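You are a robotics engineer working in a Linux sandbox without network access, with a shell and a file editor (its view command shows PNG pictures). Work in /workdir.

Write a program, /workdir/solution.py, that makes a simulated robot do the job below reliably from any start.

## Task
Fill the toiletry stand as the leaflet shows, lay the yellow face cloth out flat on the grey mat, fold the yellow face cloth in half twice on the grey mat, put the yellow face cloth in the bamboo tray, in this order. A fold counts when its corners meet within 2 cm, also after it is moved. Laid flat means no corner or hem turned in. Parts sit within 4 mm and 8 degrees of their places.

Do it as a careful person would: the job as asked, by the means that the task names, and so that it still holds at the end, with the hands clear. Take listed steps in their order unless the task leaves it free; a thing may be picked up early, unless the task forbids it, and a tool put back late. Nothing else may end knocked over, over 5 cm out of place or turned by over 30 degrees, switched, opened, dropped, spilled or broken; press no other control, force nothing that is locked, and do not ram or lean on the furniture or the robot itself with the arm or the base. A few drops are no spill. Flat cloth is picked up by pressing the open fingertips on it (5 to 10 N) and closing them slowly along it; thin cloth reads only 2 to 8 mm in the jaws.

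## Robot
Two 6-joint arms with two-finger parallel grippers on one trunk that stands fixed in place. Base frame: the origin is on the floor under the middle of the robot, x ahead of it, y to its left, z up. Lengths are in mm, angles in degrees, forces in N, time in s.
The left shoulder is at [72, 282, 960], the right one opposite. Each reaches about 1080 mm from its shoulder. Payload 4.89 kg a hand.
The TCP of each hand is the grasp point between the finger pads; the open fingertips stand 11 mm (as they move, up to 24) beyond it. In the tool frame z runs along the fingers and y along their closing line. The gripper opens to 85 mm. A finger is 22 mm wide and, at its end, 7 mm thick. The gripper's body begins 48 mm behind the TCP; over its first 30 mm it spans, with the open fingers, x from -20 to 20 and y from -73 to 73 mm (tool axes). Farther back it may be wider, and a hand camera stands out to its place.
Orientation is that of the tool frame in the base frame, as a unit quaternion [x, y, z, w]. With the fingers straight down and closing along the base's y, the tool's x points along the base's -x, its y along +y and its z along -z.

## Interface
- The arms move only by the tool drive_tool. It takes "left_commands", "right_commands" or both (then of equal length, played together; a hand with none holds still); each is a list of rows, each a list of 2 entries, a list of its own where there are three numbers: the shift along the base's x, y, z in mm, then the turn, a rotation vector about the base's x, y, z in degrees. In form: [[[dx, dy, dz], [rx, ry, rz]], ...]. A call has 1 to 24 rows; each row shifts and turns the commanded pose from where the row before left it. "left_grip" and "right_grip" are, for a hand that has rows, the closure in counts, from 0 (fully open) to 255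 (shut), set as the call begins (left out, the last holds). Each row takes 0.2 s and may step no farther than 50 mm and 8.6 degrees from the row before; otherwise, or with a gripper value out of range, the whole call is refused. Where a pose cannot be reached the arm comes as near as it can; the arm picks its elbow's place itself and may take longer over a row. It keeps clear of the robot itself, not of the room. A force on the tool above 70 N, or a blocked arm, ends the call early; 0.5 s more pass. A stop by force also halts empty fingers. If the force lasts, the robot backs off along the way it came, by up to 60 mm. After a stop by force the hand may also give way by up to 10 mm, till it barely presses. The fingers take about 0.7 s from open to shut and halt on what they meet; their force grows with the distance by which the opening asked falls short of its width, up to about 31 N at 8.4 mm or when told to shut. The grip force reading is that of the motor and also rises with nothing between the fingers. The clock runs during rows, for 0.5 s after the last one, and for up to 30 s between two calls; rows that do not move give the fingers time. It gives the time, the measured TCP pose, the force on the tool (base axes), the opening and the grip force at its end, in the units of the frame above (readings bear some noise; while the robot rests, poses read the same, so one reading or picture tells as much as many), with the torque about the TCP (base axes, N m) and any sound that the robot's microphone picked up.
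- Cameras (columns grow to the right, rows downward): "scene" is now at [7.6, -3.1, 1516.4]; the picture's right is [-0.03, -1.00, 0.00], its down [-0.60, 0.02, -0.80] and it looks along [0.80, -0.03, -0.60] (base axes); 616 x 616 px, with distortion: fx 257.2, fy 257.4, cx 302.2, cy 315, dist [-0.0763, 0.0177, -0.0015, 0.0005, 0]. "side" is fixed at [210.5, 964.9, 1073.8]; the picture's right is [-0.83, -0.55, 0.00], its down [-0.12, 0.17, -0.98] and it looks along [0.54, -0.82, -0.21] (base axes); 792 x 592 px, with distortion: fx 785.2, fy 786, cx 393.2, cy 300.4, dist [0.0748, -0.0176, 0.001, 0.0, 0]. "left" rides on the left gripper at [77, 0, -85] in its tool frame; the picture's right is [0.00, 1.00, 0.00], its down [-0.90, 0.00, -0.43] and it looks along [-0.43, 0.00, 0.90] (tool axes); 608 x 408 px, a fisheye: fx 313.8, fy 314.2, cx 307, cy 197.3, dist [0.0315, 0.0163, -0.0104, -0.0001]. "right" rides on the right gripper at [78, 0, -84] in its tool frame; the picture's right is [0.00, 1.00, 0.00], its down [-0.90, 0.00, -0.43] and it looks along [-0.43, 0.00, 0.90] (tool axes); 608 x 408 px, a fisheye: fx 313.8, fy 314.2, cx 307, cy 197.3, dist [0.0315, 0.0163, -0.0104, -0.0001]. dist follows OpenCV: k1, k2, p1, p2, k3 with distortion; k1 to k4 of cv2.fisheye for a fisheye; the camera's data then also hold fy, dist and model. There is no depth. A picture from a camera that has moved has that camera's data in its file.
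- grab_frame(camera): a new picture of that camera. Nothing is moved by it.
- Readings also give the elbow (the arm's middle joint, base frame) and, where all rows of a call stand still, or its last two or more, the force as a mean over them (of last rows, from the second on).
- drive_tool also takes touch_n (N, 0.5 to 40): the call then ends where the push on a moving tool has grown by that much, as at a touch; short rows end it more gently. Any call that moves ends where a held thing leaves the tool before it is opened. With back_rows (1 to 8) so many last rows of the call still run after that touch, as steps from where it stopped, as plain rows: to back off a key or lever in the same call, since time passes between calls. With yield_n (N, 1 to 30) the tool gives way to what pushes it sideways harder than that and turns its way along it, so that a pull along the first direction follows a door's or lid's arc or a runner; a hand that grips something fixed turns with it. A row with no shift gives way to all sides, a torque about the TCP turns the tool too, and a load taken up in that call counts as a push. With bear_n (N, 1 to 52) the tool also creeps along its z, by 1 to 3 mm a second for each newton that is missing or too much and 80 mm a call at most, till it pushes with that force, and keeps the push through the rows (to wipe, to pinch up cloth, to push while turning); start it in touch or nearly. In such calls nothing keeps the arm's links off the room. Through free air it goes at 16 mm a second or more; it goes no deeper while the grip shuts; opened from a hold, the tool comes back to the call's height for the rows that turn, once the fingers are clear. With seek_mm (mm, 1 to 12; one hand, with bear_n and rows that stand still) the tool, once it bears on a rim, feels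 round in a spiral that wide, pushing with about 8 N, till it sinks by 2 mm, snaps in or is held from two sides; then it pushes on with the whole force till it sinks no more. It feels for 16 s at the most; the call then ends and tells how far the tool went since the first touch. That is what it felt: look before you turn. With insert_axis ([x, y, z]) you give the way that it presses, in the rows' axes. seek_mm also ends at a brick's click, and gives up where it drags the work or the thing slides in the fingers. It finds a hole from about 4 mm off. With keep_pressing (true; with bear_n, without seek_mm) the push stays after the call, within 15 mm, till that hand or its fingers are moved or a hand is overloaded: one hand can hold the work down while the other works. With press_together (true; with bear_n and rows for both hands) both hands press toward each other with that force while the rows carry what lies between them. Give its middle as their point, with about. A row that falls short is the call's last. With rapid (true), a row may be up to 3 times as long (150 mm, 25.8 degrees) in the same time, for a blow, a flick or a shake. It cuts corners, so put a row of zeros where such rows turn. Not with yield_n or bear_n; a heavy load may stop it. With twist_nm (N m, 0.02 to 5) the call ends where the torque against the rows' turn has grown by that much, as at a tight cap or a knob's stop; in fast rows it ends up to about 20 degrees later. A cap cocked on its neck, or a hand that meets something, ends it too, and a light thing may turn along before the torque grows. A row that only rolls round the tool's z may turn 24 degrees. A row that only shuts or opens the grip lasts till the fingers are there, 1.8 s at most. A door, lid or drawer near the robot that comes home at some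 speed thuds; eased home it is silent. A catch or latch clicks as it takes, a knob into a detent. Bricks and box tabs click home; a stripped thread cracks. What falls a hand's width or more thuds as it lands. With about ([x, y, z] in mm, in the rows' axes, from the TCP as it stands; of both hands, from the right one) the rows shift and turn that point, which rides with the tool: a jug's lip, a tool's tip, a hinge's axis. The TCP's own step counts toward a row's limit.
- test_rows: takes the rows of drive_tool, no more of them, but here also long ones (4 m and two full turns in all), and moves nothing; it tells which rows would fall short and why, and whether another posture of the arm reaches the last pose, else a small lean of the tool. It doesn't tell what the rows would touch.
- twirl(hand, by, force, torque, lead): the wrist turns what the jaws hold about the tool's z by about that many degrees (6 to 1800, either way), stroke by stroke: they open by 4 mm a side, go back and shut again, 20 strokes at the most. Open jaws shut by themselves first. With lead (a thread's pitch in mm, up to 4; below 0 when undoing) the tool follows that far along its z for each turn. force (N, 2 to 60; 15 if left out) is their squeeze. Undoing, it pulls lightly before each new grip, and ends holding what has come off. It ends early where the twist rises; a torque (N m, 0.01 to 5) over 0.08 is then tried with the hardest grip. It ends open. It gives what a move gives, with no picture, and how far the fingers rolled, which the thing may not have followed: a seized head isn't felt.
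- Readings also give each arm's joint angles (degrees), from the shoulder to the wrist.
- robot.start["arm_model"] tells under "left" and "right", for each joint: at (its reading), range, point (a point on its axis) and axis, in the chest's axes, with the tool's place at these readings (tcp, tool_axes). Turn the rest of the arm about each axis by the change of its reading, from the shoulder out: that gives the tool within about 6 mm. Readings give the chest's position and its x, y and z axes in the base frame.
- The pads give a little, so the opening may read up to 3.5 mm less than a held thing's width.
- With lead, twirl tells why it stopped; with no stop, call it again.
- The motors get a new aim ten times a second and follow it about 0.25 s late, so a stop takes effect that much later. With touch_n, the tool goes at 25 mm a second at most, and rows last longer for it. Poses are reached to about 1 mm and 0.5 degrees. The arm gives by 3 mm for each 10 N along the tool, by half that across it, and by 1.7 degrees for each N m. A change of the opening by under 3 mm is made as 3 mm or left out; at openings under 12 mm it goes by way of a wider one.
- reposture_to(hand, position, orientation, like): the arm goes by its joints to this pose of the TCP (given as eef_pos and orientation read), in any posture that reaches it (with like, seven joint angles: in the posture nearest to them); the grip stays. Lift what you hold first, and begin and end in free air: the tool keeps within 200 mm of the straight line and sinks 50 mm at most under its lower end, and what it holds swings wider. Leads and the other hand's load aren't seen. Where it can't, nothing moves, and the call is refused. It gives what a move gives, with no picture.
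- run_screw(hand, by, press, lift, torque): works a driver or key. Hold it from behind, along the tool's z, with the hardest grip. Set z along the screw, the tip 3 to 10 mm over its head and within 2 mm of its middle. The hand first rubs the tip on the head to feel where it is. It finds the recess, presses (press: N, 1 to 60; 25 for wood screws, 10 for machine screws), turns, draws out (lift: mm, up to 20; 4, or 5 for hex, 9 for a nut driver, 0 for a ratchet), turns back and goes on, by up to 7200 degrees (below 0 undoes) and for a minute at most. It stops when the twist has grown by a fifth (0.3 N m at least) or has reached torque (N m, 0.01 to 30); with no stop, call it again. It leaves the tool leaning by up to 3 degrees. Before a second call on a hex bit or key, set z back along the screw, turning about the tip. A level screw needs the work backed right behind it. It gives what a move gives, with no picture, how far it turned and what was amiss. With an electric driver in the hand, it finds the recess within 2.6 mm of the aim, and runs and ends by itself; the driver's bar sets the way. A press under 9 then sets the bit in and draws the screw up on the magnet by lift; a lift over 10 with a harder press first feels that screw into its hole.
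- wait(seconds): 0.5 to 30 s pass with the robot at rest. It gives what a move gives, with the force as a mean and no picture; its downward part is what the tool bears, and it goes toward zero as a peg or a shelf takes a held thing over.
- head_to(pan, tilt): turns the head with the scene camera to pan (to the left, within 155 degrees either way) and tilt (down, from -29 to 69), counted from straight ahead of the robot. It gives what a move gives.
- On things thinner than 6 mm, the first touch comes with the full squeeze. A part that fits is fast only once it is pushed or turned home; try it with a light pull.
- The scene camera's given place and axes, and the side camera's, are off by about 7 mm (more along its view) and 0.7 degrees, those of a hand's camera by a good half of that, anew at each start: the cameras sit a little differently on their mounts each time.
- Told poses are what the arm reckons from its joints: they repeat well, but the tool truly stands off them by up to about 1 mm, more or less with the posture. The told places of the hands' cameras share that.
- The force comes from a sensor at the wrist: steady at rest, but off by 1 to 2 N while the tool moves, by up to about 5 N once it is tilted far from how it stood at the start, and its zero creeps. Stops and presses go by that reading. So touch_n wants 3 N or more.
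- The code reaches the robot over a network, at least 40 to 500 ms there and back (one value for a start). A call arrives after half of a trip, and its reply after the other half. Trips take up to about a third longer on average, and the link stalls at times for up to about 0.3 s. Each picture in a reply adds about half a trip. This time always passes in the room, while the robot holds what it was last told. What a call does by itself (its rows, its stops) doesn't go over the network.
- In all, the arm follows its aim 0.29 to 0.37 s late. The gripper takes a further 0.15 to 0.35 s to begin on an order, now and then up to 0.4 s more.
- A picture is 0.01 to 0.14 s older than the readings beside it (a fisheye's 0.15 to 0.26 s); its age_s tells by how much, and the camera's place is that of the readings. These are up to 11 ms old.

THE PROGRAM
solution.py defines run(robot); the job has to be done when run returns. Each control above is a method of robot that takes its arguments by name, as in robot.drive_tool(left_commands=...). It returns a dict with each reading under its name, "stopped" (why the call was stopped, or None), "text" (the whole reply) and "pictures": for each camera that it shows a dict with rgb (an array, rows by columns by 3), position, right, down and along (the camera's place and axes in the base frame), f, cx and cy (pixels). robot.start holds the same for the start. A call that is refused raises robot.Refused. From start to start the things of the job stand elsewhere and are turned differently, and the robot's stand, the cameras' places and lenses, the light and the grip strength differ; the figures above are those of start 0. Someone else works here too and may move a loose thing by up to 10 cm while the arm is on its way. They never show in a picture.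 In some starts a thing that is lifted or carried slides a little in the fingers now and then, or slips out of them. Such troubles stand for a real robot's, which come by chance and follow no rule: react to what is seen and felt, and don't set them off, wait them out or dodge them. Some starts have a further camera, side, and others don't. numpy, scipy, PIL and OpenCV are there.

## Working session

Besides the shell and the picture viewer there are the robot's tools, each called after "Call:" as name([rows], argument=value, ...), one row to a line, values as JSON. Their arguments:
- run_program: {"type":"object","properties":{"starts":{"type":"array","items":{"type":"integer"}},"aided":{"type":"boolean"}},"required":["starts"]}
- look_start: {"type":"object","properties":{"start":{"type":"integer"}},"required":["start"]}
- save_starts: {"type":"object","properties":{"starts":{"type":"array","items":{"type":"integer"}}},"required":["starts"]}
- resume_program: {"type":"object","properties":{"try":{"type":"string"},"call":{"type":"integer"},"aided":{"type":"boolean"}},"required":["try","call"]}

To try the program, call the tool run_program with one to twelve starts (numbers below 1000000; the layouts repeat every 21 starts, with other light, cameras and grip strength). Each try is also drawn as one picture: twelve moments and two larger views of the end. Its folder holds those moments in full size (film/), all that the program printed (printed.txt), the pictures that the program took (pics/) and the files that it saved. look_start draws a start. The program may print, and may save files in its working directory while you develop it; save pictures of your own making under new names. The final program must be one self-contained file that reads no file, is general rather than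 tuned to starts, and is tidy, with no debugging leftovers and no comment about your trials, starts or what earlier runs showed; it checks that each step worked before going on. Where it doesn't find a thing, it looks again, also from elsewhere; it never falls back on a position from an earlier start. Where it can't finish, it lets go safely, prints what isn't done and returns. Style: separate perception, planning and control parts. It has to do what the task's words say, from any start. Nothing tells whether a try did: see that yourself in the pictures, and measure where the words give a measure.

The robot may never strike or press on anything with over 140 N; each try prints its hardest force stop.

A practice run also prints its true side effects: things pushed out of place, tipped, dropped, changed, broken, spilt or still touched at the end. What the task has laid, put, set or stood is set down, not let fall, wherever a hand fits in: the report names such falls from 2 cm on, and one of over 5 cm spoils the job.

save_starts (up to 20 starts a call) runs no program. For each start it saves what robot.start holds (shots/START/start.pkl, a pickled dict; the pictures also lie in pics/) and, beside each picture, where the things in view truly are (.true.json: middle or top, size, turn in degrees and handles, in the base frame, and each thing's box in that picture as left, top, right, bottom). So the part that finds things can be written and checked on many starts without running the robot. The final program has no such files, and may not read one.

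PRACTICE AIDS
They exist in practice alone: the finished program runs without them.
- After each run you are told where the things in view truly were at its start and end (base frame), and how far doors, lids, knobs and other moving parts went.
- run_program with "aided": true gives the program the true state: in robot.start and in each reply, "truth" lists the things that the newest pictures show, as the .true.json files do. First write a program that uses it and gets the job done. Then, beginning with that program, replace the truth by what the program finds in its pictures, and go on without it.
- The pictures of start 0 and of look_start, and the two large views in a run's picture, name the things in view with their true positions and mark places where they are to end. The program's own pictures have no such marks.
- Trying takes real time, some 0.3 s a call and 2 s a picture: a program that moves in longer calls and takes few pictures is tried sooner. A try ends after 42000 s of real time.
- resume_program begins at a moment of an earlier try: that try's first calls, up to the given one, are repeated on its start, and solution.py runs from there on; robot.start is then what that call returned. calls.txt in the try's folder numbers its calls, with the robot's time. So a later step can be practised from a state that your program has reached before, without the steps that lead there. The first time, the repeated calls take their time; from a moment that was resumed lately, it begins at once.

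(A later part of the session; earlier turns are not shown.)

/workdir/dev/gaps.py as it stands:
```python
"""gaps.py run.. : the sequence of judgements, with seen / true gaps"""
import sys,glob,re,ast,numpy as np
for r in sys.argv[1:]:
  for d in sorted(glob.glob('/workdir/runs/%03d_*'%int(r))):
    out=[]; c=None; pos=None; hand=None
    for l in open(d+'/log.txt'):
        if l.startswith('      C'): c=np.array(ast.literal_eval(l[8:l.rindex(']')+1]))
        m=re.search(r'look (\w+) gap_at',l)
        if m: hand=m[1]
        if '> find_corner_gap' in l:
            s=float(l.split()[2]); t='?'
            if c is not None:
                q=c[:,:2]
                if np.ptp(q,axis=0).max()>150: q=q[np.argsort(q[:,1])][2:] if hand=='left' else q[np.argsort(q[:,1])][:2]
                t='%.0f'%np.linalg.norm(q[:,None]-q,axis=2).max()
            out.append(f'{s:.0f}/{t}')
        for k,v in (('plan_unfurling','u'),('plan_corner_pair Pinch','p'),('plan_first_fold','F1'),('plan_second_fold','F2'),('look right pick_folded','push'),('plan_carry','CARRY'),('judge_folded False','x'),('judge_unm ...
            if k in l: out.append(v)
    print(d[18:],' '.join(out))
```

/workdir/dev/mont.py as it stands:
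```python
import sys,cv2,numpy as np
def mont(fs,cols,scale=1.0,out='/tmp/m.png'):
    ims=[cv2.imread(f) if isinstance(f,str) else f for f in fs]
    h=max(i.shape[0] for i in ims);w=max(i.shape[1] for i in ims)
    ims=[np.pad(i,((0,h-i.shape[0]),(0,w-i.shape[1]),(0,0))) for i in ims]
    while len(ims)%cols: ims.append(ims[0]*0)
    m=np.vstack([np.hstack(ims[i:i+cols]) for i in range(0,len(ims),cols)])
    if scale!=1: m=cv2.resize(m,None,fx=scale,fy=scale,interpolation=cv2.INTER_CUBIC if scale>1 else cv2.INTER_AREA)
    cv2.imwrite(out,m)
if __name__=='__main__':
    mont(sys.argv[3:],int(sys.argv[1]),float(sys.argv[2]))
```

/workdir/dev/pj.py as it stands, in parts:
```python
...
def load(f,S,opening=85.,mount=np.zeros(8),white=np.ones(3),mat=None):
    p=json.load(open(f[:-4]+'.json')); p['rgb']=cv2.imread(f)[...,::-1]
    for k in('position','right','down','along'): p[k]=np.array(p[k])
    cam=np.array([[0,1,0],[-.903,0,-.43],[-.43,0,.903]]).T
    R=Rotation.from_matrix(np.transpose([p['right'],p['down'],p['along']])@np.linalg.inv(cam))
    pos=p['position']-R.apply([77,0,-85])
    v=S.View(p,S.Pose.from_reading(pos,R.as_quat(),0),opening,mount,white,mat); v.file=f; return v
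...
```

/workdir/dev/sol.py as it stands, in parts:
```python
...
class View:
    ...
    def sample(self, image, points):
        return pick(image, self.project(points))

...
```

Call:
run_program(starts=[136,137,138,139,140,141,142,143,144,145,146,147], aided=true)

```text
start 136: the program ran to its end; ended at 353 s after 150 calls; force stops 0; side effects: none; picture: runs/117_start136/film.png
truly, at the start (base frame, mm): toiletry stand middle [834.0, 301.0, 751.0], turned -88.0 degrees; footed soap dish middle [617.0, 399.0, 756.0], turned 17.0 degrees; shampoo bottle middle [825.0, 409.0, 782.0], turned 129.0 degrees; shower gel bottle middle [736.0, 623.0, 782.0], turned 5.0 degrees; lotion bottle middle [884.0, 529.0, 782.0], turned -26.0 degrees; tooth mug middle [942.0, 435.0, 777.0], turned -64.0 degrees; round guest soap middle [640.0, 488.0, 750.0], turned -126.0 degrees; yellow face cloth middle [1009.0, -288.0, 760.0], its own corners [[1074.0, -199.0, 743.0], [1060.0, -339.0, 743.0], [1027.0, -392.0, 743.0], [892.0, -208.0, 748.0]], 35% lying open; grey mat top [785.0, 50.0, 743.0], turned -90.0 degrees; bamboo tray top [715.0, -251.0, 746.0], turned -94.0 degrees; bamboo tray middle [715.0, -251.0, 753.0], turned -94.0 degrees
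truly, at the end (base frame, mm): toiletry stand middle [834.0, 301.0, 751.0], turned -88.0 degrees; footed soap dish middle [617.0, 399.0, 756.0], turned 17.0 degrees; shampoo bottle middle [825.0, 409.0, 782.0], turned 129.0 degrees; shower gel bottle middle [736.0, 623.0, 782.0], turned 5.0 degrees; lotion bottle middle [884.0, 529.0, 782.0], turned -26.0 degrees; tooth mug middle [942.0, 435.0, 777.0], turned -64.0 degrees; round guest soap middle [640.0, 488.0, 750.0], turned -126.0 degrees; yellow face cloth middle [710.0, -258.0, 758.0], its own corners [[633.0, -320.0, 763.0], [637.0, -307.0, 768.0], [635.0, -316.0, 749.0], [639.0, -319.0, 755.0]], 27% lying open; grey mat top [785.0, 50.0, 743.0], turned -90.0 degrees; bamboo tray top [715.0, -251.0, 746.0], turned -94.0 degrees; bamboo tray middle [715.0, -251.0, 753.0], turned -94.0 degrees

start 137: the program ran to its end; ended at 350 s after 150 calls; force stops 0; side effects: none; picture: runs/117_start137/film.png
truly, at the start (base frame, mm): toiletry stand middle [841.0, 236.0, 751.0], turned -91.0 degrees; footed soap dish middle [823.0, 554.0, 756.0], turned -127.0 degrees; shampoo bottle middle [978.0, 445.0, 782.0], turned 73.0 degrees; shower gel bottle middle [631.0, 358.0, 782.0], turned -128.0 degrees; lotion bottle middle [802.0, 311.0, 782.0], turned 77.0 degrees; tooth mug middle [793.0, 409.0, 777.0], turned -134.0 degrees; round guest soap middle [946.0, 362.0, 750.0], turned -151.0 degrees; yellow face cloth middle [983.0, -288.0, 760.0], its own corners [[1027.0, -190.0, 743.0], [1036.0, -332.0, 743.0], [1013.0, -389.0, 743.0], [862.0, -219.0, 747.0]], 34% lying open; grey mat top [785.0, 0.0, 743.0], turned -90.0 degrees; bamboo tray top [711.0, -346.0, 746.0], turned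 -99.0 degrees; bamboo tray middle [711.0, -346.0, 753.0], turned -99.0 degrees
truly, at the end (base frame, mm): toiletry stand middle [841.0, 236.0, 751.0], turned -91.0 degrees; footed soap dish middle [823.0, 554.0, 756.0], turned -127.0 degrees; shampoo bottle middle [978.0, 445.0, 782.0], turned 73.0 degrees; shower gel bottle middle [631.0, 358.0, 782.0], turned -128.0 degrees; lotion bottle middle [802.0, 311.0, 782.0], turned 77.0 degrees; tooth mug middle [793.0, 409.0, 777.0], turned -134.0 degrees; round guest soap middle [946.0, 362.0, 750.0], turned -151.0 degrees; yellow face cloth middle [709.0, -346.0, 758.0], its own corners [[630.0, -406.0, 760.0], [636.0, -397.0, 766.0], [631.0, -394.0, 749.0], [628.0, -405.0, 754.0]], 27% lying open; grey mat top [785.0, 0.0, 743.0], turned -90.0 degrees; bamboo tray top [711.0, -346.0, 746.0], turned -99.0 degrees; bamboo tray middle [711.0, -346.0, 753.0], turned -99.0 degrees

start 138: the program ran to its end; ended at 473 s after 196 calls; force stops 0; side effects: none; picture: runs/117_start138/film.png
truly, at the start (base frame, mm): toiletry stand middle [844.0, 271.0, 751.0], turned -87.0 degrees; footed soap dish middle [622.0, 362.0, 756.0], turned -157.0 degrees; shampoo bottle middle [849.0, 511.0, 782.0], turned -83.0 degrees; shower gel bottle middle [719.0, 388.0, 782.0], turned 169.0 degrees; lotion bottle middle [787.0, 391.0, 782.0], turned -61.0 degrees; tooth mug middle [667.0, 462.0, 777.0], turned 98.0 degrees; round guest soap middle [874.0, 375.0, 750.0], turned -109.0 degrees; yellow face cloth middle [1027.0, -274.0, 758.0], its own corners [[1089.0, -184.0, 743.0], [1075.0, -328.0, 743.0], [1038.0, -378.0, 743.0], [910.0, -193.0, 748.0]], 36% lying open; grey mat top [785.0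, 0.0, 743.0], turned -90.0 degrees; bamboo tray top [733.0, -352.0, 746.0], turned -93.0 degrees; bamboo tray middle [733.0, -352.0, 753.0], turned -93.0 degrees
truly, at the end (base frame, mm): toiletry stand middle [844.0, 271.0, 751.0], turned -87.0 degrees; footed soap dish middle [622.0, 362.0, 756.0], turned -157.0 degrees; shampoo bottle middle [849.0, 511.0, 782.0], turned -83.0 degrees; shower gel bottle middle [719.0, 388.0, 782.0], turned 169.0 degrees; lotion bottle middle [787.0, 391.0, 782.0], turned -61.0 degrees; tooth mug middle [667.0, 462.0, 777.0], turned 98.0 degrees; round guest soap middle [874.0, 375.0, 750.0], turned -109.0 degrees; yellow face cloth middle [728.0, -358.0, 759.0], its own corners [[655.0, -418.0, 761.0], [660.0, -413.0, 768.0], [657.0, -417.0, 749.0], [661.0, -430.0, 757.0]], 27% lying open; grey mat top [785.0, 0.0, 743.0], turned -90.0 degrees; bamboo tray top [733.0, -352.0, 746.0], turned -93.0 degrees; bamboo tray middle [733.0, -352.0, 753.0], turned -93.0 degrees

start 139: the program ran to its end; ended at 353 s after 149 calls; force stops 0; side effects: none; picture: runs/117_start139/film.png
truly, at the start (base frame, mm): toiletry stand middle [792.0, 290.0, 751.0], turned -90.0 degrees; footed soap dish middle [688.0, 591.0, 756.0], turned 78.0 degrees; shampoo bottle middle [865.0, 470.0, 782.0], turned 87.0 degrees; shower gel bottle middle [760.0, 409.0, 782.0], turned 111.0 degrees; lotion bottle middle [802.0, 493.0, 782.0], turned -149.0 degrees; tooth mug middle [835.0, 572.0, 777.0], turned -87.0 degrees; round guest soap middle [947.0, 445.0, 750.0], turned 18.0 degrees; yellow face cloth middle [988.0, -304.0, 759.0], its own corners [[1043.0, -212.0, 743.0], [1039.0, -354.0, 743.0], [1006.0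, -409.0, 743.0], [867.0, -231.0, 748.0]], 36% lying open; grey mat top [785.0, 50.0, 743.0], turned -90.0 degrees; bamboo tray top [715.0, -256.0, 746.0], turned -88.0 degrees; bamboo tray middle [715.0, -256.0, 753.0], turned -88.0 degrees
truly, at the end (base frame, mm): toiletry stand middle [792.0, 290.0, 751.0], turned -90.0 degrees; footed soap dish middle [688.0, 591.0, 756.0], turned 78.0 degrees; shampoo bottle middle [865.0, 470.0, 782.0], turned 87.0 degrees; shower gel bottle middle [760.0, 409.0, 782.0], turned 111.0 degrees; lotion bottle middle [802.0, 493.0, 782.0], turned -149.0 degrees; tooth mug middle [835.0, 572.0, 777.0], turned -87.0 degrees; round guest soap middle [947.0, 445.0, 750.0], turned 18.0 degrees; yellow face cloth middle [709.0, -261.0, 758.0], its own corners [[643.0, -332.0, 755.0], [641.0, -332.0, 761.0], [642.0, -322.0, 767.0], [640.0, -317.0, 749.0]], 28% lying open; grey mat top [785.0, 50.0, 743.0], turned -90.0 degrees; bamboo tray top [715.0, -257.0, 746.0], turned -88.0 degrees; bamboo tray middle [715.0, -257.0, 753.0], turned -88.0 degrees

start 140: the program ran to its end; ended at 336 s after 150 calls; force stops 0; side effects: none; picture: runs/117_start140/film.png
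truly, at the start (base frame, mm): toiletry stand middle [777.0, 168.0, 751.0], turned -86.0 degrees; footed soap dish middle [842.0, 299.0, 756.0], turned 88.0 degrees; shampoo bottle middle [748.0, 343.0, 782.0], turned -15.0 degrees; shower gel bottle middle [808.0, 414.0, 782.0], turned -46.0 degrees; lotion bottle middle [739.0, 440.0, 782.0], turned 87.0 degrees; tooth mug middle [679.0, 335.0, 777.0], turned 31.0 degrees; round guest soap middle [912.0, 290.0, 750.0], turned 84.0 degrees; yellow face cloth middle [1024.0, -377.0, 760.0], its own corners [[1073.0, -284.0, 743.0], [1077.0, -424.0, 743.0], [1047.0, -480.0, 743.0], [904.0, -307.0, 748.0]], 35% lying open; grey mat top [785.0, -100.0, 743.0], turned -90.0 degrees; bamboo tray top [713.0, -459.0, 746.0], turned -83.0 degrees; bamboo tray middle [713.0, -459.0, 753.0], turned -83.0 degrees
truly, at the end (base frame, mm): toiletry stand middle [777.0, 168.0, 751.0], turned -86.0 degrees; footed soap dish middle [842.0, 299.0, 756.0], turned 88.0 degrees; shampoo bottle middle [748.0, 343.0, 782.0], turned -15.0 degrees; shower gel bottle middle [808.0, 414.0, 782.0], turned -46.0 degrees; lotion bottle middle [739.0, 440.0, 782.0], turned 87.0 degrees; tooth mug middle [679.0, 335.0, 777.0], turned 31.0 degrees; round guest soap middle [912.0, 290.0, 750.0], turned 84.0 degrees; yellow face cloth middle [714.0, -458.0, 759.0], its own corners [[658.0, -538.0, 762.0], [644.0, -522.0, 765.0], [652.0, -531.0, 749.0], [663.0, -530.0, 755.0]], 28% lying open; grey mat top [785.0, -100.0, 743.0], turned -90.0 degrees; bamboo tray top [713.0, -459.0, 746.0], turned -83.0 degrees; bamboo tray middle [713.0, -459.0, 753.0], turned -83.0 degrees

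start 141: the program ran to its end; ended at 485 s after 176 calls; force stops 0; side effects: none; picture: runs/117_start141/film.png
truly, at the start (base frame, mm): toiletry stand middle [873.0, 244.0, 751.0], turned -90.0 degrees; footed soap dish middle [758.0, 502.0, 756.0], turned 142.0 degrees; shampoo bottle middle [910.0, 487.0, 782.0], turned 56.0 degrees; shower gel bottle middle [682.0, 381.0, 782.0], turned -19.0 degrees; lotion bottle middle [677.0, 554.0, 782.0], turned -95.0 degrees; tooth mug middle [906.0, 370.0, 777.0], turned 147.0 degrees; round guest soap middle [779.0, 353.0, 750.0], turned -93.0 degrees; yellow face cloth middle [1048.0, -373.0, 759.0], its own corners [[1128.0, -300.0, 743.0], [1085.0, -432.0, 743.0], [1044.0, -479.0, 743.0], [950.0, -271.0, 748.0]], 36% lying open; grey mat top [835.0, 0.0, 743.0], turned -90.0 degrees; bamboo tray top [767.0, -359.0, 746.0], turned -81.0 degrees
truly, at the end (base frame, mm): toiletry stand middle [873.0, 244.0, 751.0], turned -90.0 degrees; footed soap dish middle [758.0, 502.0, 756.0], turned 142.0 degrees; shampoo bottle middle [910.0, 487.0, 782.0], turned 56.0 degrees; shower gel bottle middle [682.0, 381.0, 782.0], turned -19.0 degrees; lotion bottle middle [677.0, 554.0, 782.0], turned -95.0 degrees; tooth mug middle [906.0, 370.0, 777.0], turned 147.0 degrees; round guest soap middle [779.0, 353.0, 750.0], turned -93.0 degrees; yellow face cloth middle [764.0, -360.0, 759.0], its own corners [[713.0, -436.0, 768.0], [705.0, -426.0, 749.0], [710.0, -445.0, 752.0], [702.0, -434.0, 763.0]], 26% lying open; grey mat top [835.0, 0.0, 743.0], turned -90.0 degrees; bamboo tray top [767.0, -359.0, 746.0], turned -81.0 degrees; bamboo tray middle [767.0, -359.0, 753.0], turned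 -81.0 degrees

start 142: the program ran to its end; ended at 342 s after 149 calls; force stops 0; side effects: none; picture: runs/117_start142/film.png
truly, at the start (base frame, mm): toiletry stand middle [829.0, 240.0, 751.0], turned -92.0 degrees; footed soap dish middle [664.0, 357.0, 756.0], turned -79.0 degrees; shampoo bottle middle [744.0, 400.0, 782.0], turned -69.0 degrees; shower gel bottle middle [671.0, 482.0, 782.0], turned -145.0 degrees; lotion bottle middle [748.0, 334.0, 782.0], turned -99.0 degrees; tooth mug middle [940.0, 330.0, 777.0], turned -12.0 degrees; round guest soap middle [846.0, 348.0, 750.0], turned 95.0 degrees; yellow face cloth middle [995.0, -306.0, 761.0], its own corners [[1086.0, -242.0, 743.0], [1024.0, -367.0, 743.0], [983.0, -409.0, 745.0], [909.0, -193.0, 748.0]], 36% lying open; grey mat top [785.0, 0.0, 743.0], turned -90.0 degrees; bamboo tray top [723.0, -348.0, 746.0], turned -99.0 degrees; bamboo tray middle [723.0, -348.0, 753.0], turned -99.0 degrees
truly, at the end (base frame, mm): toiletry stand middle [829.0, 240.0, 751.0], turned -92.0 degrees; footed soap dish middle [664.0, 357.0, 756.0], turned -79.0 degrees; shampoo bottle middle [744.0, 400.0, 782.0], turned -69.0 degrees; shower gel bottle middle [671.0, 482.0, 782.0], turned -145.0 degrees; lotion bottle middle [748.0, 334.0, 782.0], turned -99.0 degrees; tooth mug middle [940.0, 330.0, 777.0], turned -12.0 degrees; round guest soap middle [846.0, 348.0, 750.0], turned 95.0 degrees; yellow face cloth middle [719.0, -350.0, 759.0], its own corners [[640.0, -409.0, 759.0], [647.0, -402.0, 766.0], [640.0, -398.0, 749.0], [639.0, -408.0, 753.0]], 27% lying open; grey mat top [785.0, 0.0, 743.0], turned -90.0 degrees; bamboo tray top [723.0, -348.0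, 746.0], turned -99.0 degrees; bamboo tray middle [723.0, -348.0, 753.0], turned -99.0 degrees

start 143: the program ran to its end; ended at 335 s after 148 calls; force stops 0; side effects: none; picture: runs/117_start143/film.png
truly, at the start (base frame, mm): toiletry stand middle [813.0, 345.0, 751.0], turned -86.0 degrees; footed soap dish middle [761.0, 461.0, 756.0], turned -29.0 degrees; shampoo bottle middle [964.0, 541.0, 782.0], turned 26.0 degrees; shower gel bottle middle [642.0, 513.0, 782.0], turned 42.0 degrees; lotion bottle middle [874.0, 561.0, 782.0], turned -125.0 degrees; tooth mug middle [944.0, 459.0, 777.0], turned 31.0 degrees; round guest soap middle [700.0, 587.0, 750.0], turned 26.0 degrees; yellow face cloth middle [995.0, -182.0, 759.0], its own corners [[1064.0, -95.0, 743.0], [1036.0, -237.0, 743.0], [998.0, -285.0, 743.0], [892.0, -87.0, 748.0]], 35% lying open; grey mat top [785.0, 100.0, 743.0], turned -90.0 degrees; bamboo tray top [729.0, -253.0, 746.0], turned -89.0 degrees; bamboo tray middle [729.0, -253.0, 753.0], turned -89.0 degrees
truly, at the end (base frame, mm): toiletry stand middle [813.0, 345.0, 751.0], turned -86.0 degrees; footed soap dish middle [761.0, 461.0, 756.0], turned -29.0 degrees; shampoo bottle middle [964.0, 541.0, 782.0], turned 26.0 degrees; shower gel bottle middle [642.0, 513.0, 782.0], turned 42.0 degrees; lotion bottle middle [874.0, 561.0, 782.0], turned -125.0 degrees; tooth mug middle [944.0, 459.0, 777.0], turned 31.0 degrees; round guest soap middle [700.0, 587.0, 750.0], turned 26.0 degrees; yellow face cloth middle [723.0, -256.0, 760.0], its own corners [[656.0, -329.0, 758.0], [658.0, -317.0, 765.0], [665.0, -324.0, 749.0], [665.0, -329.0, 755.0]], 26% lying open; grey mat top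 [785.0, 100.0, 743.0], turned -90.0 degrees; bamboo tray top [729.0, -253.0, 746.0], turned -89.0 degrees; bamboo tray middle [729.0, -253.0, 753.0], turned -89.0 degrees

start 144: the program ran to its end; ended at 368 s after 149 calls; force stops 0; side effects: none; picture: runs/117_start144/film.png
truly, at the start (base frame, mm): toiletry stand middle [781.0, 240.0, 751.0], turned -92.0 degrees; footed soap dish middle [872.0, 550.0, 756.0], turned 164.0 degrees; shampoo bottle middle [742.0, 471.0, 782.0], turned -96.0 degrees; shower gel bottle middle [821.0, 321.0, 782.0], turned 25.0 degrees; lotion bottle middle [794.0, 411.0, 782.0], turned -176.0 degrees; tooth mug middle [906.0, 384.0, 777.0], turned 86.0 degrees; round guest soap middle [708.0, 346.0, 750.0], turned 131.0 degrees; yellow face cloth middle [977.0, -346.0, 758.0], its own corners [[1054.0, -269.0, 743.0], [1008.0, -408.0, 743.0], [958.0, -449.0, 743.0], [880.0, -239.0, 748.0]], 36% lying open; grey mat top [785.0, 0.0, 743.0], turned -90.0 degrees; bamboo tray top [724.0, -328.0, 746.0], turned -94.0 degrees; bamboo tray middle [724.0, -328.0, 753.0], turned -94.0 degrees
truly, at the end (base frame, mm): toiletry stand middle [781.0, 240.0, 751.0], turned -92.0 degrees; footed soap dish middle [872.0, 550.0, 756.0], turned 164.0 degrees; shampoo bottle middle [742.0, 471.0, 782.0], turned -96.0 degrees; shower gel bottle middle [821.0, 321.0, 782.0], turned 25.0 degrees; lotion bottle middle [794.0, 411.0, 782.0], turned -176.0 degrees; tooth mug middle [906.0, 384.0, 777.0], turned 86.0 degrees; round guest soap middle [708.0, 346.0, 750.0], turned 131.0 degrees; yellow face cloth middle [728.0, -325.0, 762.0], its own corners [[660.0, -390.0, 762.0], [654.0, -379.0, 764.0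], [653.0, -386.0, 758.0], [674.0, -393.0, 760.0]], 26% lying open; grey mat top [785.0, 0.0, 743.0], turned -90.0 degrees; bamboo tray top [724.0, -328.0, 746.0], turned -94.0 degrees; bamboo tray middle [724.0, -328.0, 753.0], turned -94.0 degrees

start 145: the program ran to its end; ended at 387 s after 151 calls; force stops 0; side effects: none; picture: runs/117_start145/film.png
truly, at the start (base frame, mm): toiletry stand middle [775.0, 260.0, 751.0], turned -89.0 degrees; footed soap dish middle [667.0, 360.0, 756.0], turned 22.0 degrees; shampoo bottle middle [966.0, 477.0, 782.0], turned -62.0 degrees; shower gel bottle middle [807.0, 360.0, 782.0], turned -14.0 degrees; lotion bottle middle [625.0, 465.0, 782.0], turned 27.0 degrees; tooth mug middle [1027.0, 393.0, 777.0], turned 39.0 degrees; round guest soap middle [815.0, 480.0, 750.0], turned 106.0 degrees; yellow face cloth middle [1031.0, -323.0, 758.0], its own corners [[1094.0, -231.0, 743.0], [1067.0, -380.0, 743.0], [1029.0, -425.0, 743.0], [923.0, -237.0, 748.0]], 34% lying open; grey mat top [785.0, 0.0, 743.0], turned -90.0 degrees; bamboo tray top [708.0, -342.0, 746.0], turned -82.0 degrees; bamboo tray middle [708.0, -342.0, 753.0], turned -82.0 degrees
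truly, at the end (base frame, mm): toiletry stand middle [775.0, 260.0, 751.0], turned -89.0 degrees; footed soap dish middle [667.0, 360.0, 756.0], turned 22.0 degrees; shampoo bottle middle [966.0, 477.0, 782.0], turned -62.0 degrees; shower gel bottle middle [807.0, 360.0, 782.0], turned -14.0 degrees; lotion bottle middle [625.0, 465.0, 782.0], turned 27.0 degrees; tooth mug middle [1027.0, 393.0, 777.0], turned 39.0 degrees; round guest soap middle [815.0, 480.0, 750.0], turned 106.0 degrees; yellow face cloth middle [701.0, -345.0, 760.0], its own corners [[647.0, -426.0, 762.0], [640.0, -409.0, 766.0], [648.0, -419.0, 749.0], [646.0, -424.0, 756.0]], 27% lying open; grey mat top [785.0, 0.0, 743.0], turned -90.0 degrees; bamboo tray top [708.0, -342.0, 746.0], turned -82.0 degrees; bamboo tray middle [708.0, -342.0, 753.0], turned -82.0 degrees

start 146: the program ran to its end; ended at 352 s after 148 calls; force stops 0; side effects: none; picture: runs/117_start146/film.png
truly, at the start (base frame, mm): toiletry stand middle [804.0, 148.0, 751.0], turned -90.0 degrees; footed soap dish middle [974.0, 314.0, 756.0], turned -1.0 degrees; shampoo bottle middle [791.0, 328.0, 782.0], turned 156.0 degrees; shower gel bottle middle [907.0, 258.0, 782.0], turned -115.0 degrees; lotion bottle middle [847.0, 447.0, 782.0], turned -177.0 degrees; tooth mug middle [657.0, 257.0, 777.0], turned -37.0 degrees; round guest soap middle [671.0, 398.0, 750.0], turned 36.0 degrees; yellow face cloth middle [1030.0, -380.0, 758.0], its own corners [[1092.0, -291.0, 743.0], [1073.0, -434.0, 743.0], [1035.0, -485.0, 743.0], [912.0, -299.0, 748.0]], 34% lying open; grey mat top [785.0, -100.0, 743.0], turned -90.0 degrees; bamboo tray top [716.0, -412.0, 746.0], turned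 -97.0 degrees; bamboo tray middle [716.0, -412.0, 753.0], turned -97.0 degrees
truly, at the end (base frame, mm): toiletry stand middle [804.0, 148.0, 751.0], turned -90.0 degrees; footed soap dish middle [974.0, 314.0, 756.0], turned -1.0 degrees; shampoo bottle middle [791.0, 328.0, 782.0], turned 156.0 degrees; shower gel bottle middle [907.0, 258.0, 782.0], turned -115.0 degrees; lotion bottle middle [847.0, 447.0, 782.0], turned -177.0 degrees; tooth mug middle [657.0, 257.0, 777.0], turned -37.0 degrees; round guest soap middle [671.0, 398.0, 750.0], turned 36.0 degrees; yellow face cloth middle [711.0, -412.0, 760.0], its own corners [[640.0, -478.0, 760.0], [639.0, -463.0, 767.0], [644.0, -474.0, 749.0], [643.0, -476.0, 755.0]], 26% lying open; grey mat top [785.0, -100.0, 743.0], turned -90.0 degrees; bamboo tray top [716.0, -412.0, 746.0], turned -97.0 degrees; bamboo tray middle [716.0, -412.0, 753.0], turned -97.0 degrees

start 147: the program ran to its end; ended at 360 s after 151 calls; force stops 0; side effects: none; picture: runs/117_start147/film.png
truly, at the start (base frame, mm): toiletry stand middle [830.0, 246.0, 751.0], turned -95.0 degrees; footed soap dish middle [700.0, 412.0, 756.0], turned -83.0 degrees; shampoo bottle middle [920.0, 478.0, 782.0], turned 65.0 degrees; shower gel bottle middle [847.0, 354.0, 782.0], turned -103.0 degrees; lotion bottle middle [626.0, 459.0, 782.0], turned -79.0 degrees; tooth mug middle [962.0, 366.0, 777.0], turned 63.0 degrees; round guest soap middle [826.0, 516.0, 750.0], turned 36.0 degrees; yellow face cloth middle [991.0, -355.0, 758.0], its own corners [[1059.0, -271.0, 743.0], [1026.0, -414.0, 743.0], [986.0, -458.0, 743.0], [886.0, -264.0, 748.0]], 35% lying open; grey mat top [785.0,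 0.0, 743.0], turned -90.0 degrees; bamboo tray top [736.0, -317.0, 746.0], turned -89.0 degrees; bamboo tray middle [736.0, -317.0, 753.0], turned -89.0 degrees
truly, at the end (base frame, mm): toiletry stand middle [830.0, 246.0, 751.0], turned -95.0 degrees; footed soap dish middle [700.0, 412.0, 756.0], turned -83.0 degrees; shampoo bottle middle [920.0, 478.0, 782.0], turned 65.0 degrees; shower gel bottle middle [847.0, 354.0, 782.0], turned -103.0 degrees; lotion bottle middle [626.0, 459.0, 782.0], turned -79.0 degrees; tooth mug middle [962.0, 366.0, 777.0], turned 63.0 degrees; round guest soap middle [826.0, 516.0, 750.0], turned 36.0 degrees; yellow face cloth middle [731.0, -321.0, 760.0], its own corners [[663.0, -394.0, 760.0], [664.0, -379.0, 768.0], [672.0, -390.0, 749.0], [667.0, -390.0, 755.0]], 27% lying open; grey mat top [785.0, 0.0, 743.0], turned -90.0 degrees; bamboo tray top [736.0, -317.0, 746.0], turned -89.0 degrees; bamboo tray middle [736.0, -317.0, 753.0], turned -89.0 degrees
```

```bash
cd /workdir; cp dev/final_110.py solution.py; cd runs; for d in 117_*; do echo "== $d"; grep "^R \|Error" $d/log.txt | cut -c1-110; done; python3 ../dev/gaps.py 117
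```

```text
== 117_start136
R flat [2, 3, 0, 1] [9, 7, 9, 10] 1.0 t 190 at [ 2. -3.] top 756
R half 288 [0, 0, 6] [-4, -7, 4] [1, 7, 5, 1]
R fold2   xy  9 3d 17 [[0, 0, 5], [-1, -6, 12], [-1, 3, 17]] z0 748 top 781
R  g4 1   xy 13 3d 19 [[2, 3, 5], [-2, -5, 12], [3, 7, 17]] z0 747 top 779
R  push   xy 12 3d 23 [[-1, 1, 7], [-5, -8, 12], [-2, 4, 23]] z0 730 top 780
R tray1   xy 14 3d 21 [[4, -3, 6], [-2, -4, 14], [1, 9, 19]] z0 749 top 780
== 117_start137
R flat [2, 3, 0, 1] [3, 5, 5, 2] 1.0 t 187 at [ 10. -10.] top 751
R half 295 [-1, -7, 5] [-9, -8, 5] [0, 5, 7, 2]
R fold2   xy 13 3d 25 [[-1, -8, 6], [1, -12, 11], [10, -8, 22]] z0 746 top 782
R  g12 1  xy 14 3d 21 [[-2, -9, 5], [1, -14, 9], [11, -7, 16]] z0 746 top 779
R  push   xy 14 3d 22 [[-2, -8, 3], [0, -14, 9], [6, -5, 20]] z0 733 top 779
R tray1   xy 12 3d 18 [[-1, -11, 5], [1, -12, 11], [5, -2, 17]] z0 749 top 778
== 117_start138
R flat [2, 3, 0, 1] [7, 0, 0, 10] 1.0 t 310 at [1. 2.] top 756
R half 297 [4, -11, 10] [-7, -12, 7] [5, 15, 11, 4]
R fold2   xy 11 3d 20 [[1, -11, 9], [-4, -3, 12], [1, -1, 20]] z0 746 top 781
R  g4 1   xy  7 3d 18 [[2, -7, 7], [-3, -3, 10], [0, -2, 18]] z0 746 top 777
R  push   xy  9 3d 22 [[1, -9, 5], [-5, -5, 9], [-2, -5, 21]] z0 728 top 780
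R tray0   xy 17 3d 20 [[5, -13, 8], [-2, -1, 12], [3, 4, 19]] z0 749 top 778
== 117_start139
R flat [3, 0, 1, 2] [9, 0, 3, 5] 1.0 t 190 at [ -3. -10.] top 756
R half 296 [5, -11, 11] [-6, -9, 14] [2, 13, 14, 0]
R fold2   xy 14 3d 22 [[3, -11, 6], [2, -14, 14], [7, -5, 20]] z0 746 top 776
R  g12 1  xy 11 3d 21 [[4, -9, 6], [1, -11, 13], [7, -6, 19]] z0 746 top 776
R  push   xy 16 3d 23 [[5, -11, 7], [3, -15, 13], [4, -7, 22]] z0 728 top 779
R tray1   xy 15 3d 19 [[2, -15, 6], [0, -15, 12], [2, -5, 18]] z0 749 top 773
== 117_start140
R flat [2, 3, 0, 1] [3, 5, 8, 4] 1.0 t 180 at [-10.  11.] top 754
R half 287 [10, -1, 5] [3, -7, 6] [0, 5, 6, 0]
R fold2   xy 13 3d 18 [[10, -1, 6], [5, -10, 14], [-1, 1, 18]] z0 746 top 787
R  g4 1   xy 12 3d 17 [[12, 3, 6], [8, -4, 14], [1, 2, 15]] z0 746 top 784
R  push   xy 15 3d 19 [[9, 2, 9], [5, -6, 15], [-6, 4, 18]] z0 735 top 788
R tray0   xy 21 3d 23 [[11, 0, 6], [5, -8, 13], [-7, 10, 16]] z0 749 top 786
== 117_start141
R flat [1, 2, 3, 0] [9, 0, 13, 5] 1.0 t 299 at [-0. -1.] top 759
R half 300 [4, -14, 8] [-16, -24, -3] [8, 16, 1, 4]
R fold2   xy 17 3d 22 [[1, -13, 5], [-4, -1, 12], [12, -6, 17]] z0 747 top 779
R  g12 1  xy 16 3d 21 [[0, -13, 5], [-4, -3, 13], [12, -7, 16]] z0 747 top 776
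R  push   xy 15 3d 21 [[3, -13, 2], [-5, -5, 12], [10, -5, 18]] z0 733 top 776
R tray1   xy 20 3d 23 [[2, -20, 3], [-4, -7, 14], [6, -11, 19]] z0 749 top 781
== 117_start142
R flat [2, 3, 0, 1] [3, 2, 0, 11] 1.0 t 185 at [3. 1.] top 757
R half 296 [2, -10, 10] [-12, -12, 9] [2, 12, 14, 5]
R fold2   xy 15 3d 23 [[0, -11, 5], [2, -11, 11], [12, -9, 18]] z0 746 top 782
R  g4 1   xy 15 3d 22 [[2, -10, 4], [2, -11, 10], [14, -4, 17]] z0 746 top 776
R  push   xy 12 3d 22 [[0, -10, 3], [1, -12, 9], [8, -4, 20]] z0 732 top 778
R tray1   xy 11 3d 19 [[1, -10, 4], [2, -11, 10], [8, -3, 17]] z0 749 top 779
== 117_start143
R flat [2, 3, 0, 1] [3, 5, 0, 6] 1.0 t 178 at [4. 3.] top 756
R half 292 [5, -6, 15] [-10, -10, 12] [1, 16, 12, 0]
R fold2   xy  9 3d 22 [[2, -7, 8], [-3, -8, 13], [-1, 1, 22]] z0 746 top 781
R  g12 1  xy  9 3d 17 [[3, -4, 5], [-3, -6, 10], [2, 2, 17]] z0 746 top 779
R  push   xy  9 3d 20 [[1, -4, 6], [-3, -8, 9], [-1, 0, 20]] z0 728 top 782
R tray1   xy 14 3d 19 [[0, -5, 6], [-9, -5, 9], [-7, 7, 16]] z0 749 top 782
== 117_start144
R flat [2, 3, 0, 1] [1, 7, 6, 9] 1.0 t 202 at [3. 2.] top 756
R half 288 [24, -4, 4] [-1, -8, 6] [1, 5, 12, 6]
R fold2   xy 25 3d 25 [[24, -5, 5], [13, -5, 12], [7, 2, 15]] z0 746 top 785
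R  g4 1   xy 24 3d 24 [[23, -5, 3], [12, -4, 6], [10, 6, 12]] z0 747 top 783
R  push   xy 21 3d 22 [[21, -4, 7], [8, -4, 7], [4, 6, 13]] z0 737 top 783
R tray1   xy 24 3d 25 [[21, -6, 2], [7, -4, 4], [1, 7, 6]] z0 758 top 787
== 117_start145
R flat [2, 3, 0, 1] [2, 7, 0, 0] 1.0 t 208 at [-5.  3.] top 753
R half 289 [-2, 1, 10] [-3, -6, 9] [0, 10, 9, 0]
R fold2   xy 15 3d 21 [[-1, -3, 6], [1, -9, 11], [-3, 5, 20]] z0 746 top 785
R  g12 1  xy 14 3d 19 [[-2, -1, 6], [1, -8, 10], [-4, 5, 18]] z0 746 top 782
R  push   xy 14 3d 23 [[-4, -4, 7], [-2, -11, 11], [-8, 2, 22]] z0 727 top 780
R tray0   xy 18 3d 21 [[-3, -5, 7], [-2, -7, 13], [-7, 11, 17]] z0 749 top 783
== 117_start146
R flat [2, 3, 0, 1] [2, 6, 3, 7] 1.0 t 187 at [3. 2.] top 754
R half 287 [2, 0, 6] [-2, -6, 6] [0, 6, 9, 3]
R fold2   xy 11 3d 19 [[2, 0, 6], [0, -5, 11], [-3, 6, 18]] z0 746 top 781
R  g4 1   xy 10 3d 20 [[4, 2, 6], [1, -4, 11], [0, 6, 19]] z0 746 top 779
R  push   xy 10 3d 26 [[1, -1, 7], [-2, -6, 12], [-5, 3, 25]] z0 729 top 784
R tray0   xy 15 3d 22 [[-1, -2, 6], [-4, -4, 11], [-6, 10, 18]] z0 749 top 784
== 117_start147
R flat [2, 3, 0, 1] [1, 5, 6, 6] 1.0 t 190 at [2. 1.] top 753
R half 286 [-3, 3, 5] [-8, -6, 7] [0, 5, 8, 1]
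R fold2   xy 13 3d 17 [[-3, 1, 6], [-3, -10, 12], [1, 2, 17]] z0 746 top 783
R  g12 1  xy 13 3d 18 [[-2, 4, 5], [-5, -8, 11], [-1, 4, 18]] z0 746 top 780
R  push   xy 12 3d 24 [[-4, 2, 6], [-6, -9, 9], [-5, 2, 23]] z0 729 top 781
R tray1   xy 15 3d 23 [[-5, 0, 6], [-9, -4, 11], [-8, 11, 19]] z0 749 top 787
start136 u p F1 F2 11/9 11/13 push CARRY 13/14
start137 u p F1 F2 9/13 10/14 push CARRY 10/12
start138 u u p p F1 F2 10/11 3/7 push CARRY 18/17
start139 u p F1 F2 6/14 7/11 push CARRY 9/15
start140 u p F1 F2 13/13 2/12 push CARRY 22/21
start141 u u p F1 F2 15/17 14/16 push CARRY 14/20
start142 u p F1 F2 10/15 10/15 push CARRY 7/11
start143 u p F1 F2 10/9 7/9 push CARRY 11/14
start144 u p F1 F2 4/25 7/24 push CARRY 7/24
start145 u p F1 F2 15/15 15/14 push CARRY 21/18
start146 u p F1 F2 11/11 14/10 push CARRY 18/15
start147 u p F1 F2 9/13 14/13 push CARRY 13/15
```

```bash
cd /workdir/dev; python3 fo.py 117; cat > fo2.py <<'EOF'
import sys,pickle,numpy as np,cv2
import sol as S, spy
from mont import mont
rows=pickle.load(open('/tmp/fo.pkl','rb')); ims=[]
def top(f,z,t,r=190,sc=1.0,c=None):
    v=spy.load(f,S); c=v.mat.centre if c is None else c
    g=np.arange(r,-r,-1/sc); P=np.stack([*np.meshgrid(g+c[0],g+c[1],indexing='ij'),np.full((len(g),len(g)),z)],-1)
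    rgb=pickle.load(open(f,'rb'))['picture']['rgb']
    im=np.stack([v.sample(rgb[...,k].astype(np.float32),P) for k in (2,1,0)],-1).clip(0,255).astype(np.uint8).copy()
    for p,col in zip(t,((255,0,0),(0,160,0),(0,0,255),(255,0,255))): cv2.circle(im,(int((r-p[1]+c[1])*sc),int((r-p[0]+c[0])*sc)),2,col,-1)
    return im
if __name__=='__main__':
  sel=[r for r in rows if r['d'][-3:] in sys.argv[1:]]
  for n in (1,2,4):
    for r in sel: ims.append(top(r[n]['file'],743+5*(n-.4),r[n]['t']))
  mont(ims,len(sel))
EOF
python3 fo2.py 136 146 147 137 142
```

```text
            err NL    err NR    err FL    err FR   | L4 moved  L1 moved | half errNL errNR(L1) | L3-L4     L2-L1   | L1 moved  L4-L1
136 1 10  9 (  1,  1) ( -0, -2) (  6, -1) (  4, -2) | ( 16,  1) ( 16, -1) | ( -2, -4) ( -1, -4) | ( -4, -7) (  0,  0) | (  0, -1) ( -1,  3) ( -1, -6) 288
137 1  2  5 (  2,  0) (  2, -1) (  4, -2) (  4, -1) | ( 17,  1) ( 18, -3) | ( -9, -0) (  1,-10) | ( -9, -8) ( -1, -7) | ( -1,  2) ( 10, -8) (  1,-12) 287
138 1 10  0 ( -0,  1) (  0, -2) ( -1, -1) ( -1, -0) | ( 14,  3) ( 17,  0) | ( -3, -2) (  0,-13) | ( -7,-12) (  4,-11) | (  0,  0) (  1, -1) ( -4, -3) 287
139 2  5  3 (  2, -1) (  4, -4) (  2, -1) (  1, -0) | ( 17,  3) ( 14, -4) | (  0, -2) (  5,-13) | ( -6, -9) (  5,-11) | (  0, -1) (  7, -5) (  2,-14) 285
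140 1  4  8 (  1,  1) (  3, -1) (  5,  2) (  5, -0) | ( 19,  6) ( 17, -1) | (  2, -4) (  1, -5) | (  3, -7) ( 10, -1) | (  0,  0) ( -1,  1) (  5,-10) 287
141 0  5 13 ( -1, -1) (  1, -2) (  6,  3) ( -0,  1) | ( 21,  3) ( 15,  1) | (-15, -3) (  1,-16) | (-16,-24) (  4,-14) | ( -2,  0) ( 12, -6) ( -4, -1) 287
142 1 11  0 ( -0,  0) (  1, -1) ( -0, -2) (  2, -1) | ( 13,  2) ( 17, -1) | (-13, -2) (  0,-12) | (-12,-12) (  2,-10) | ( -2,  3) ( 12, -9) (  2,-11) 287
143 1  6  0 (  3,  1) (  2, -1) (  1, -2) (  2, -0) | ( 18,  3) ( 15, -1) | ( -5, -3) (  1, -9) | (-10,-10) (  5, -6) | (  0,  0) ( -1,  1) ( -3, -8) 286
144 1  9  6 (  2,  2) (  1, -1) (  4, -0) (  6, -1) | ( 18,  3) ( 11, -1) | ( -1, -1) (  1, -1) | ( -1, -8) ( 24, -4) | (  0,  0) (  7,  2) ( 13, -5) 288
145 1  0  0 (  1,  0) (  2, -0) (  1, -2) (  4, -2) | ( 17,  2) ( 24, -7) | ( -1, -3) (  1, -2) | ( -3, -6) ( -2,  1) | (  0,  0) ( -3,  5) (  1, -9) 290
146 1  7  3 (  3,  1) (  3, -0) (  2,  0) (  6, -1) | ( 18,  2) ( 18,  0) | (  1, -1) (  1, -1) | ( -2, -6) (  2,  0) | (  0,  0) ( -3,  6) (  0, -5) 287
147 1  6  6 (  2,  1) (  2, -1) (  3, -0) (  3, -0) | ( 18,  2) ( 19, -2) | ( -4, -3) ( -0, -1) | ( -8, -6) ( -3,  3) | (  0,  0) (  1,  2) ( -3,-10) 289
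```

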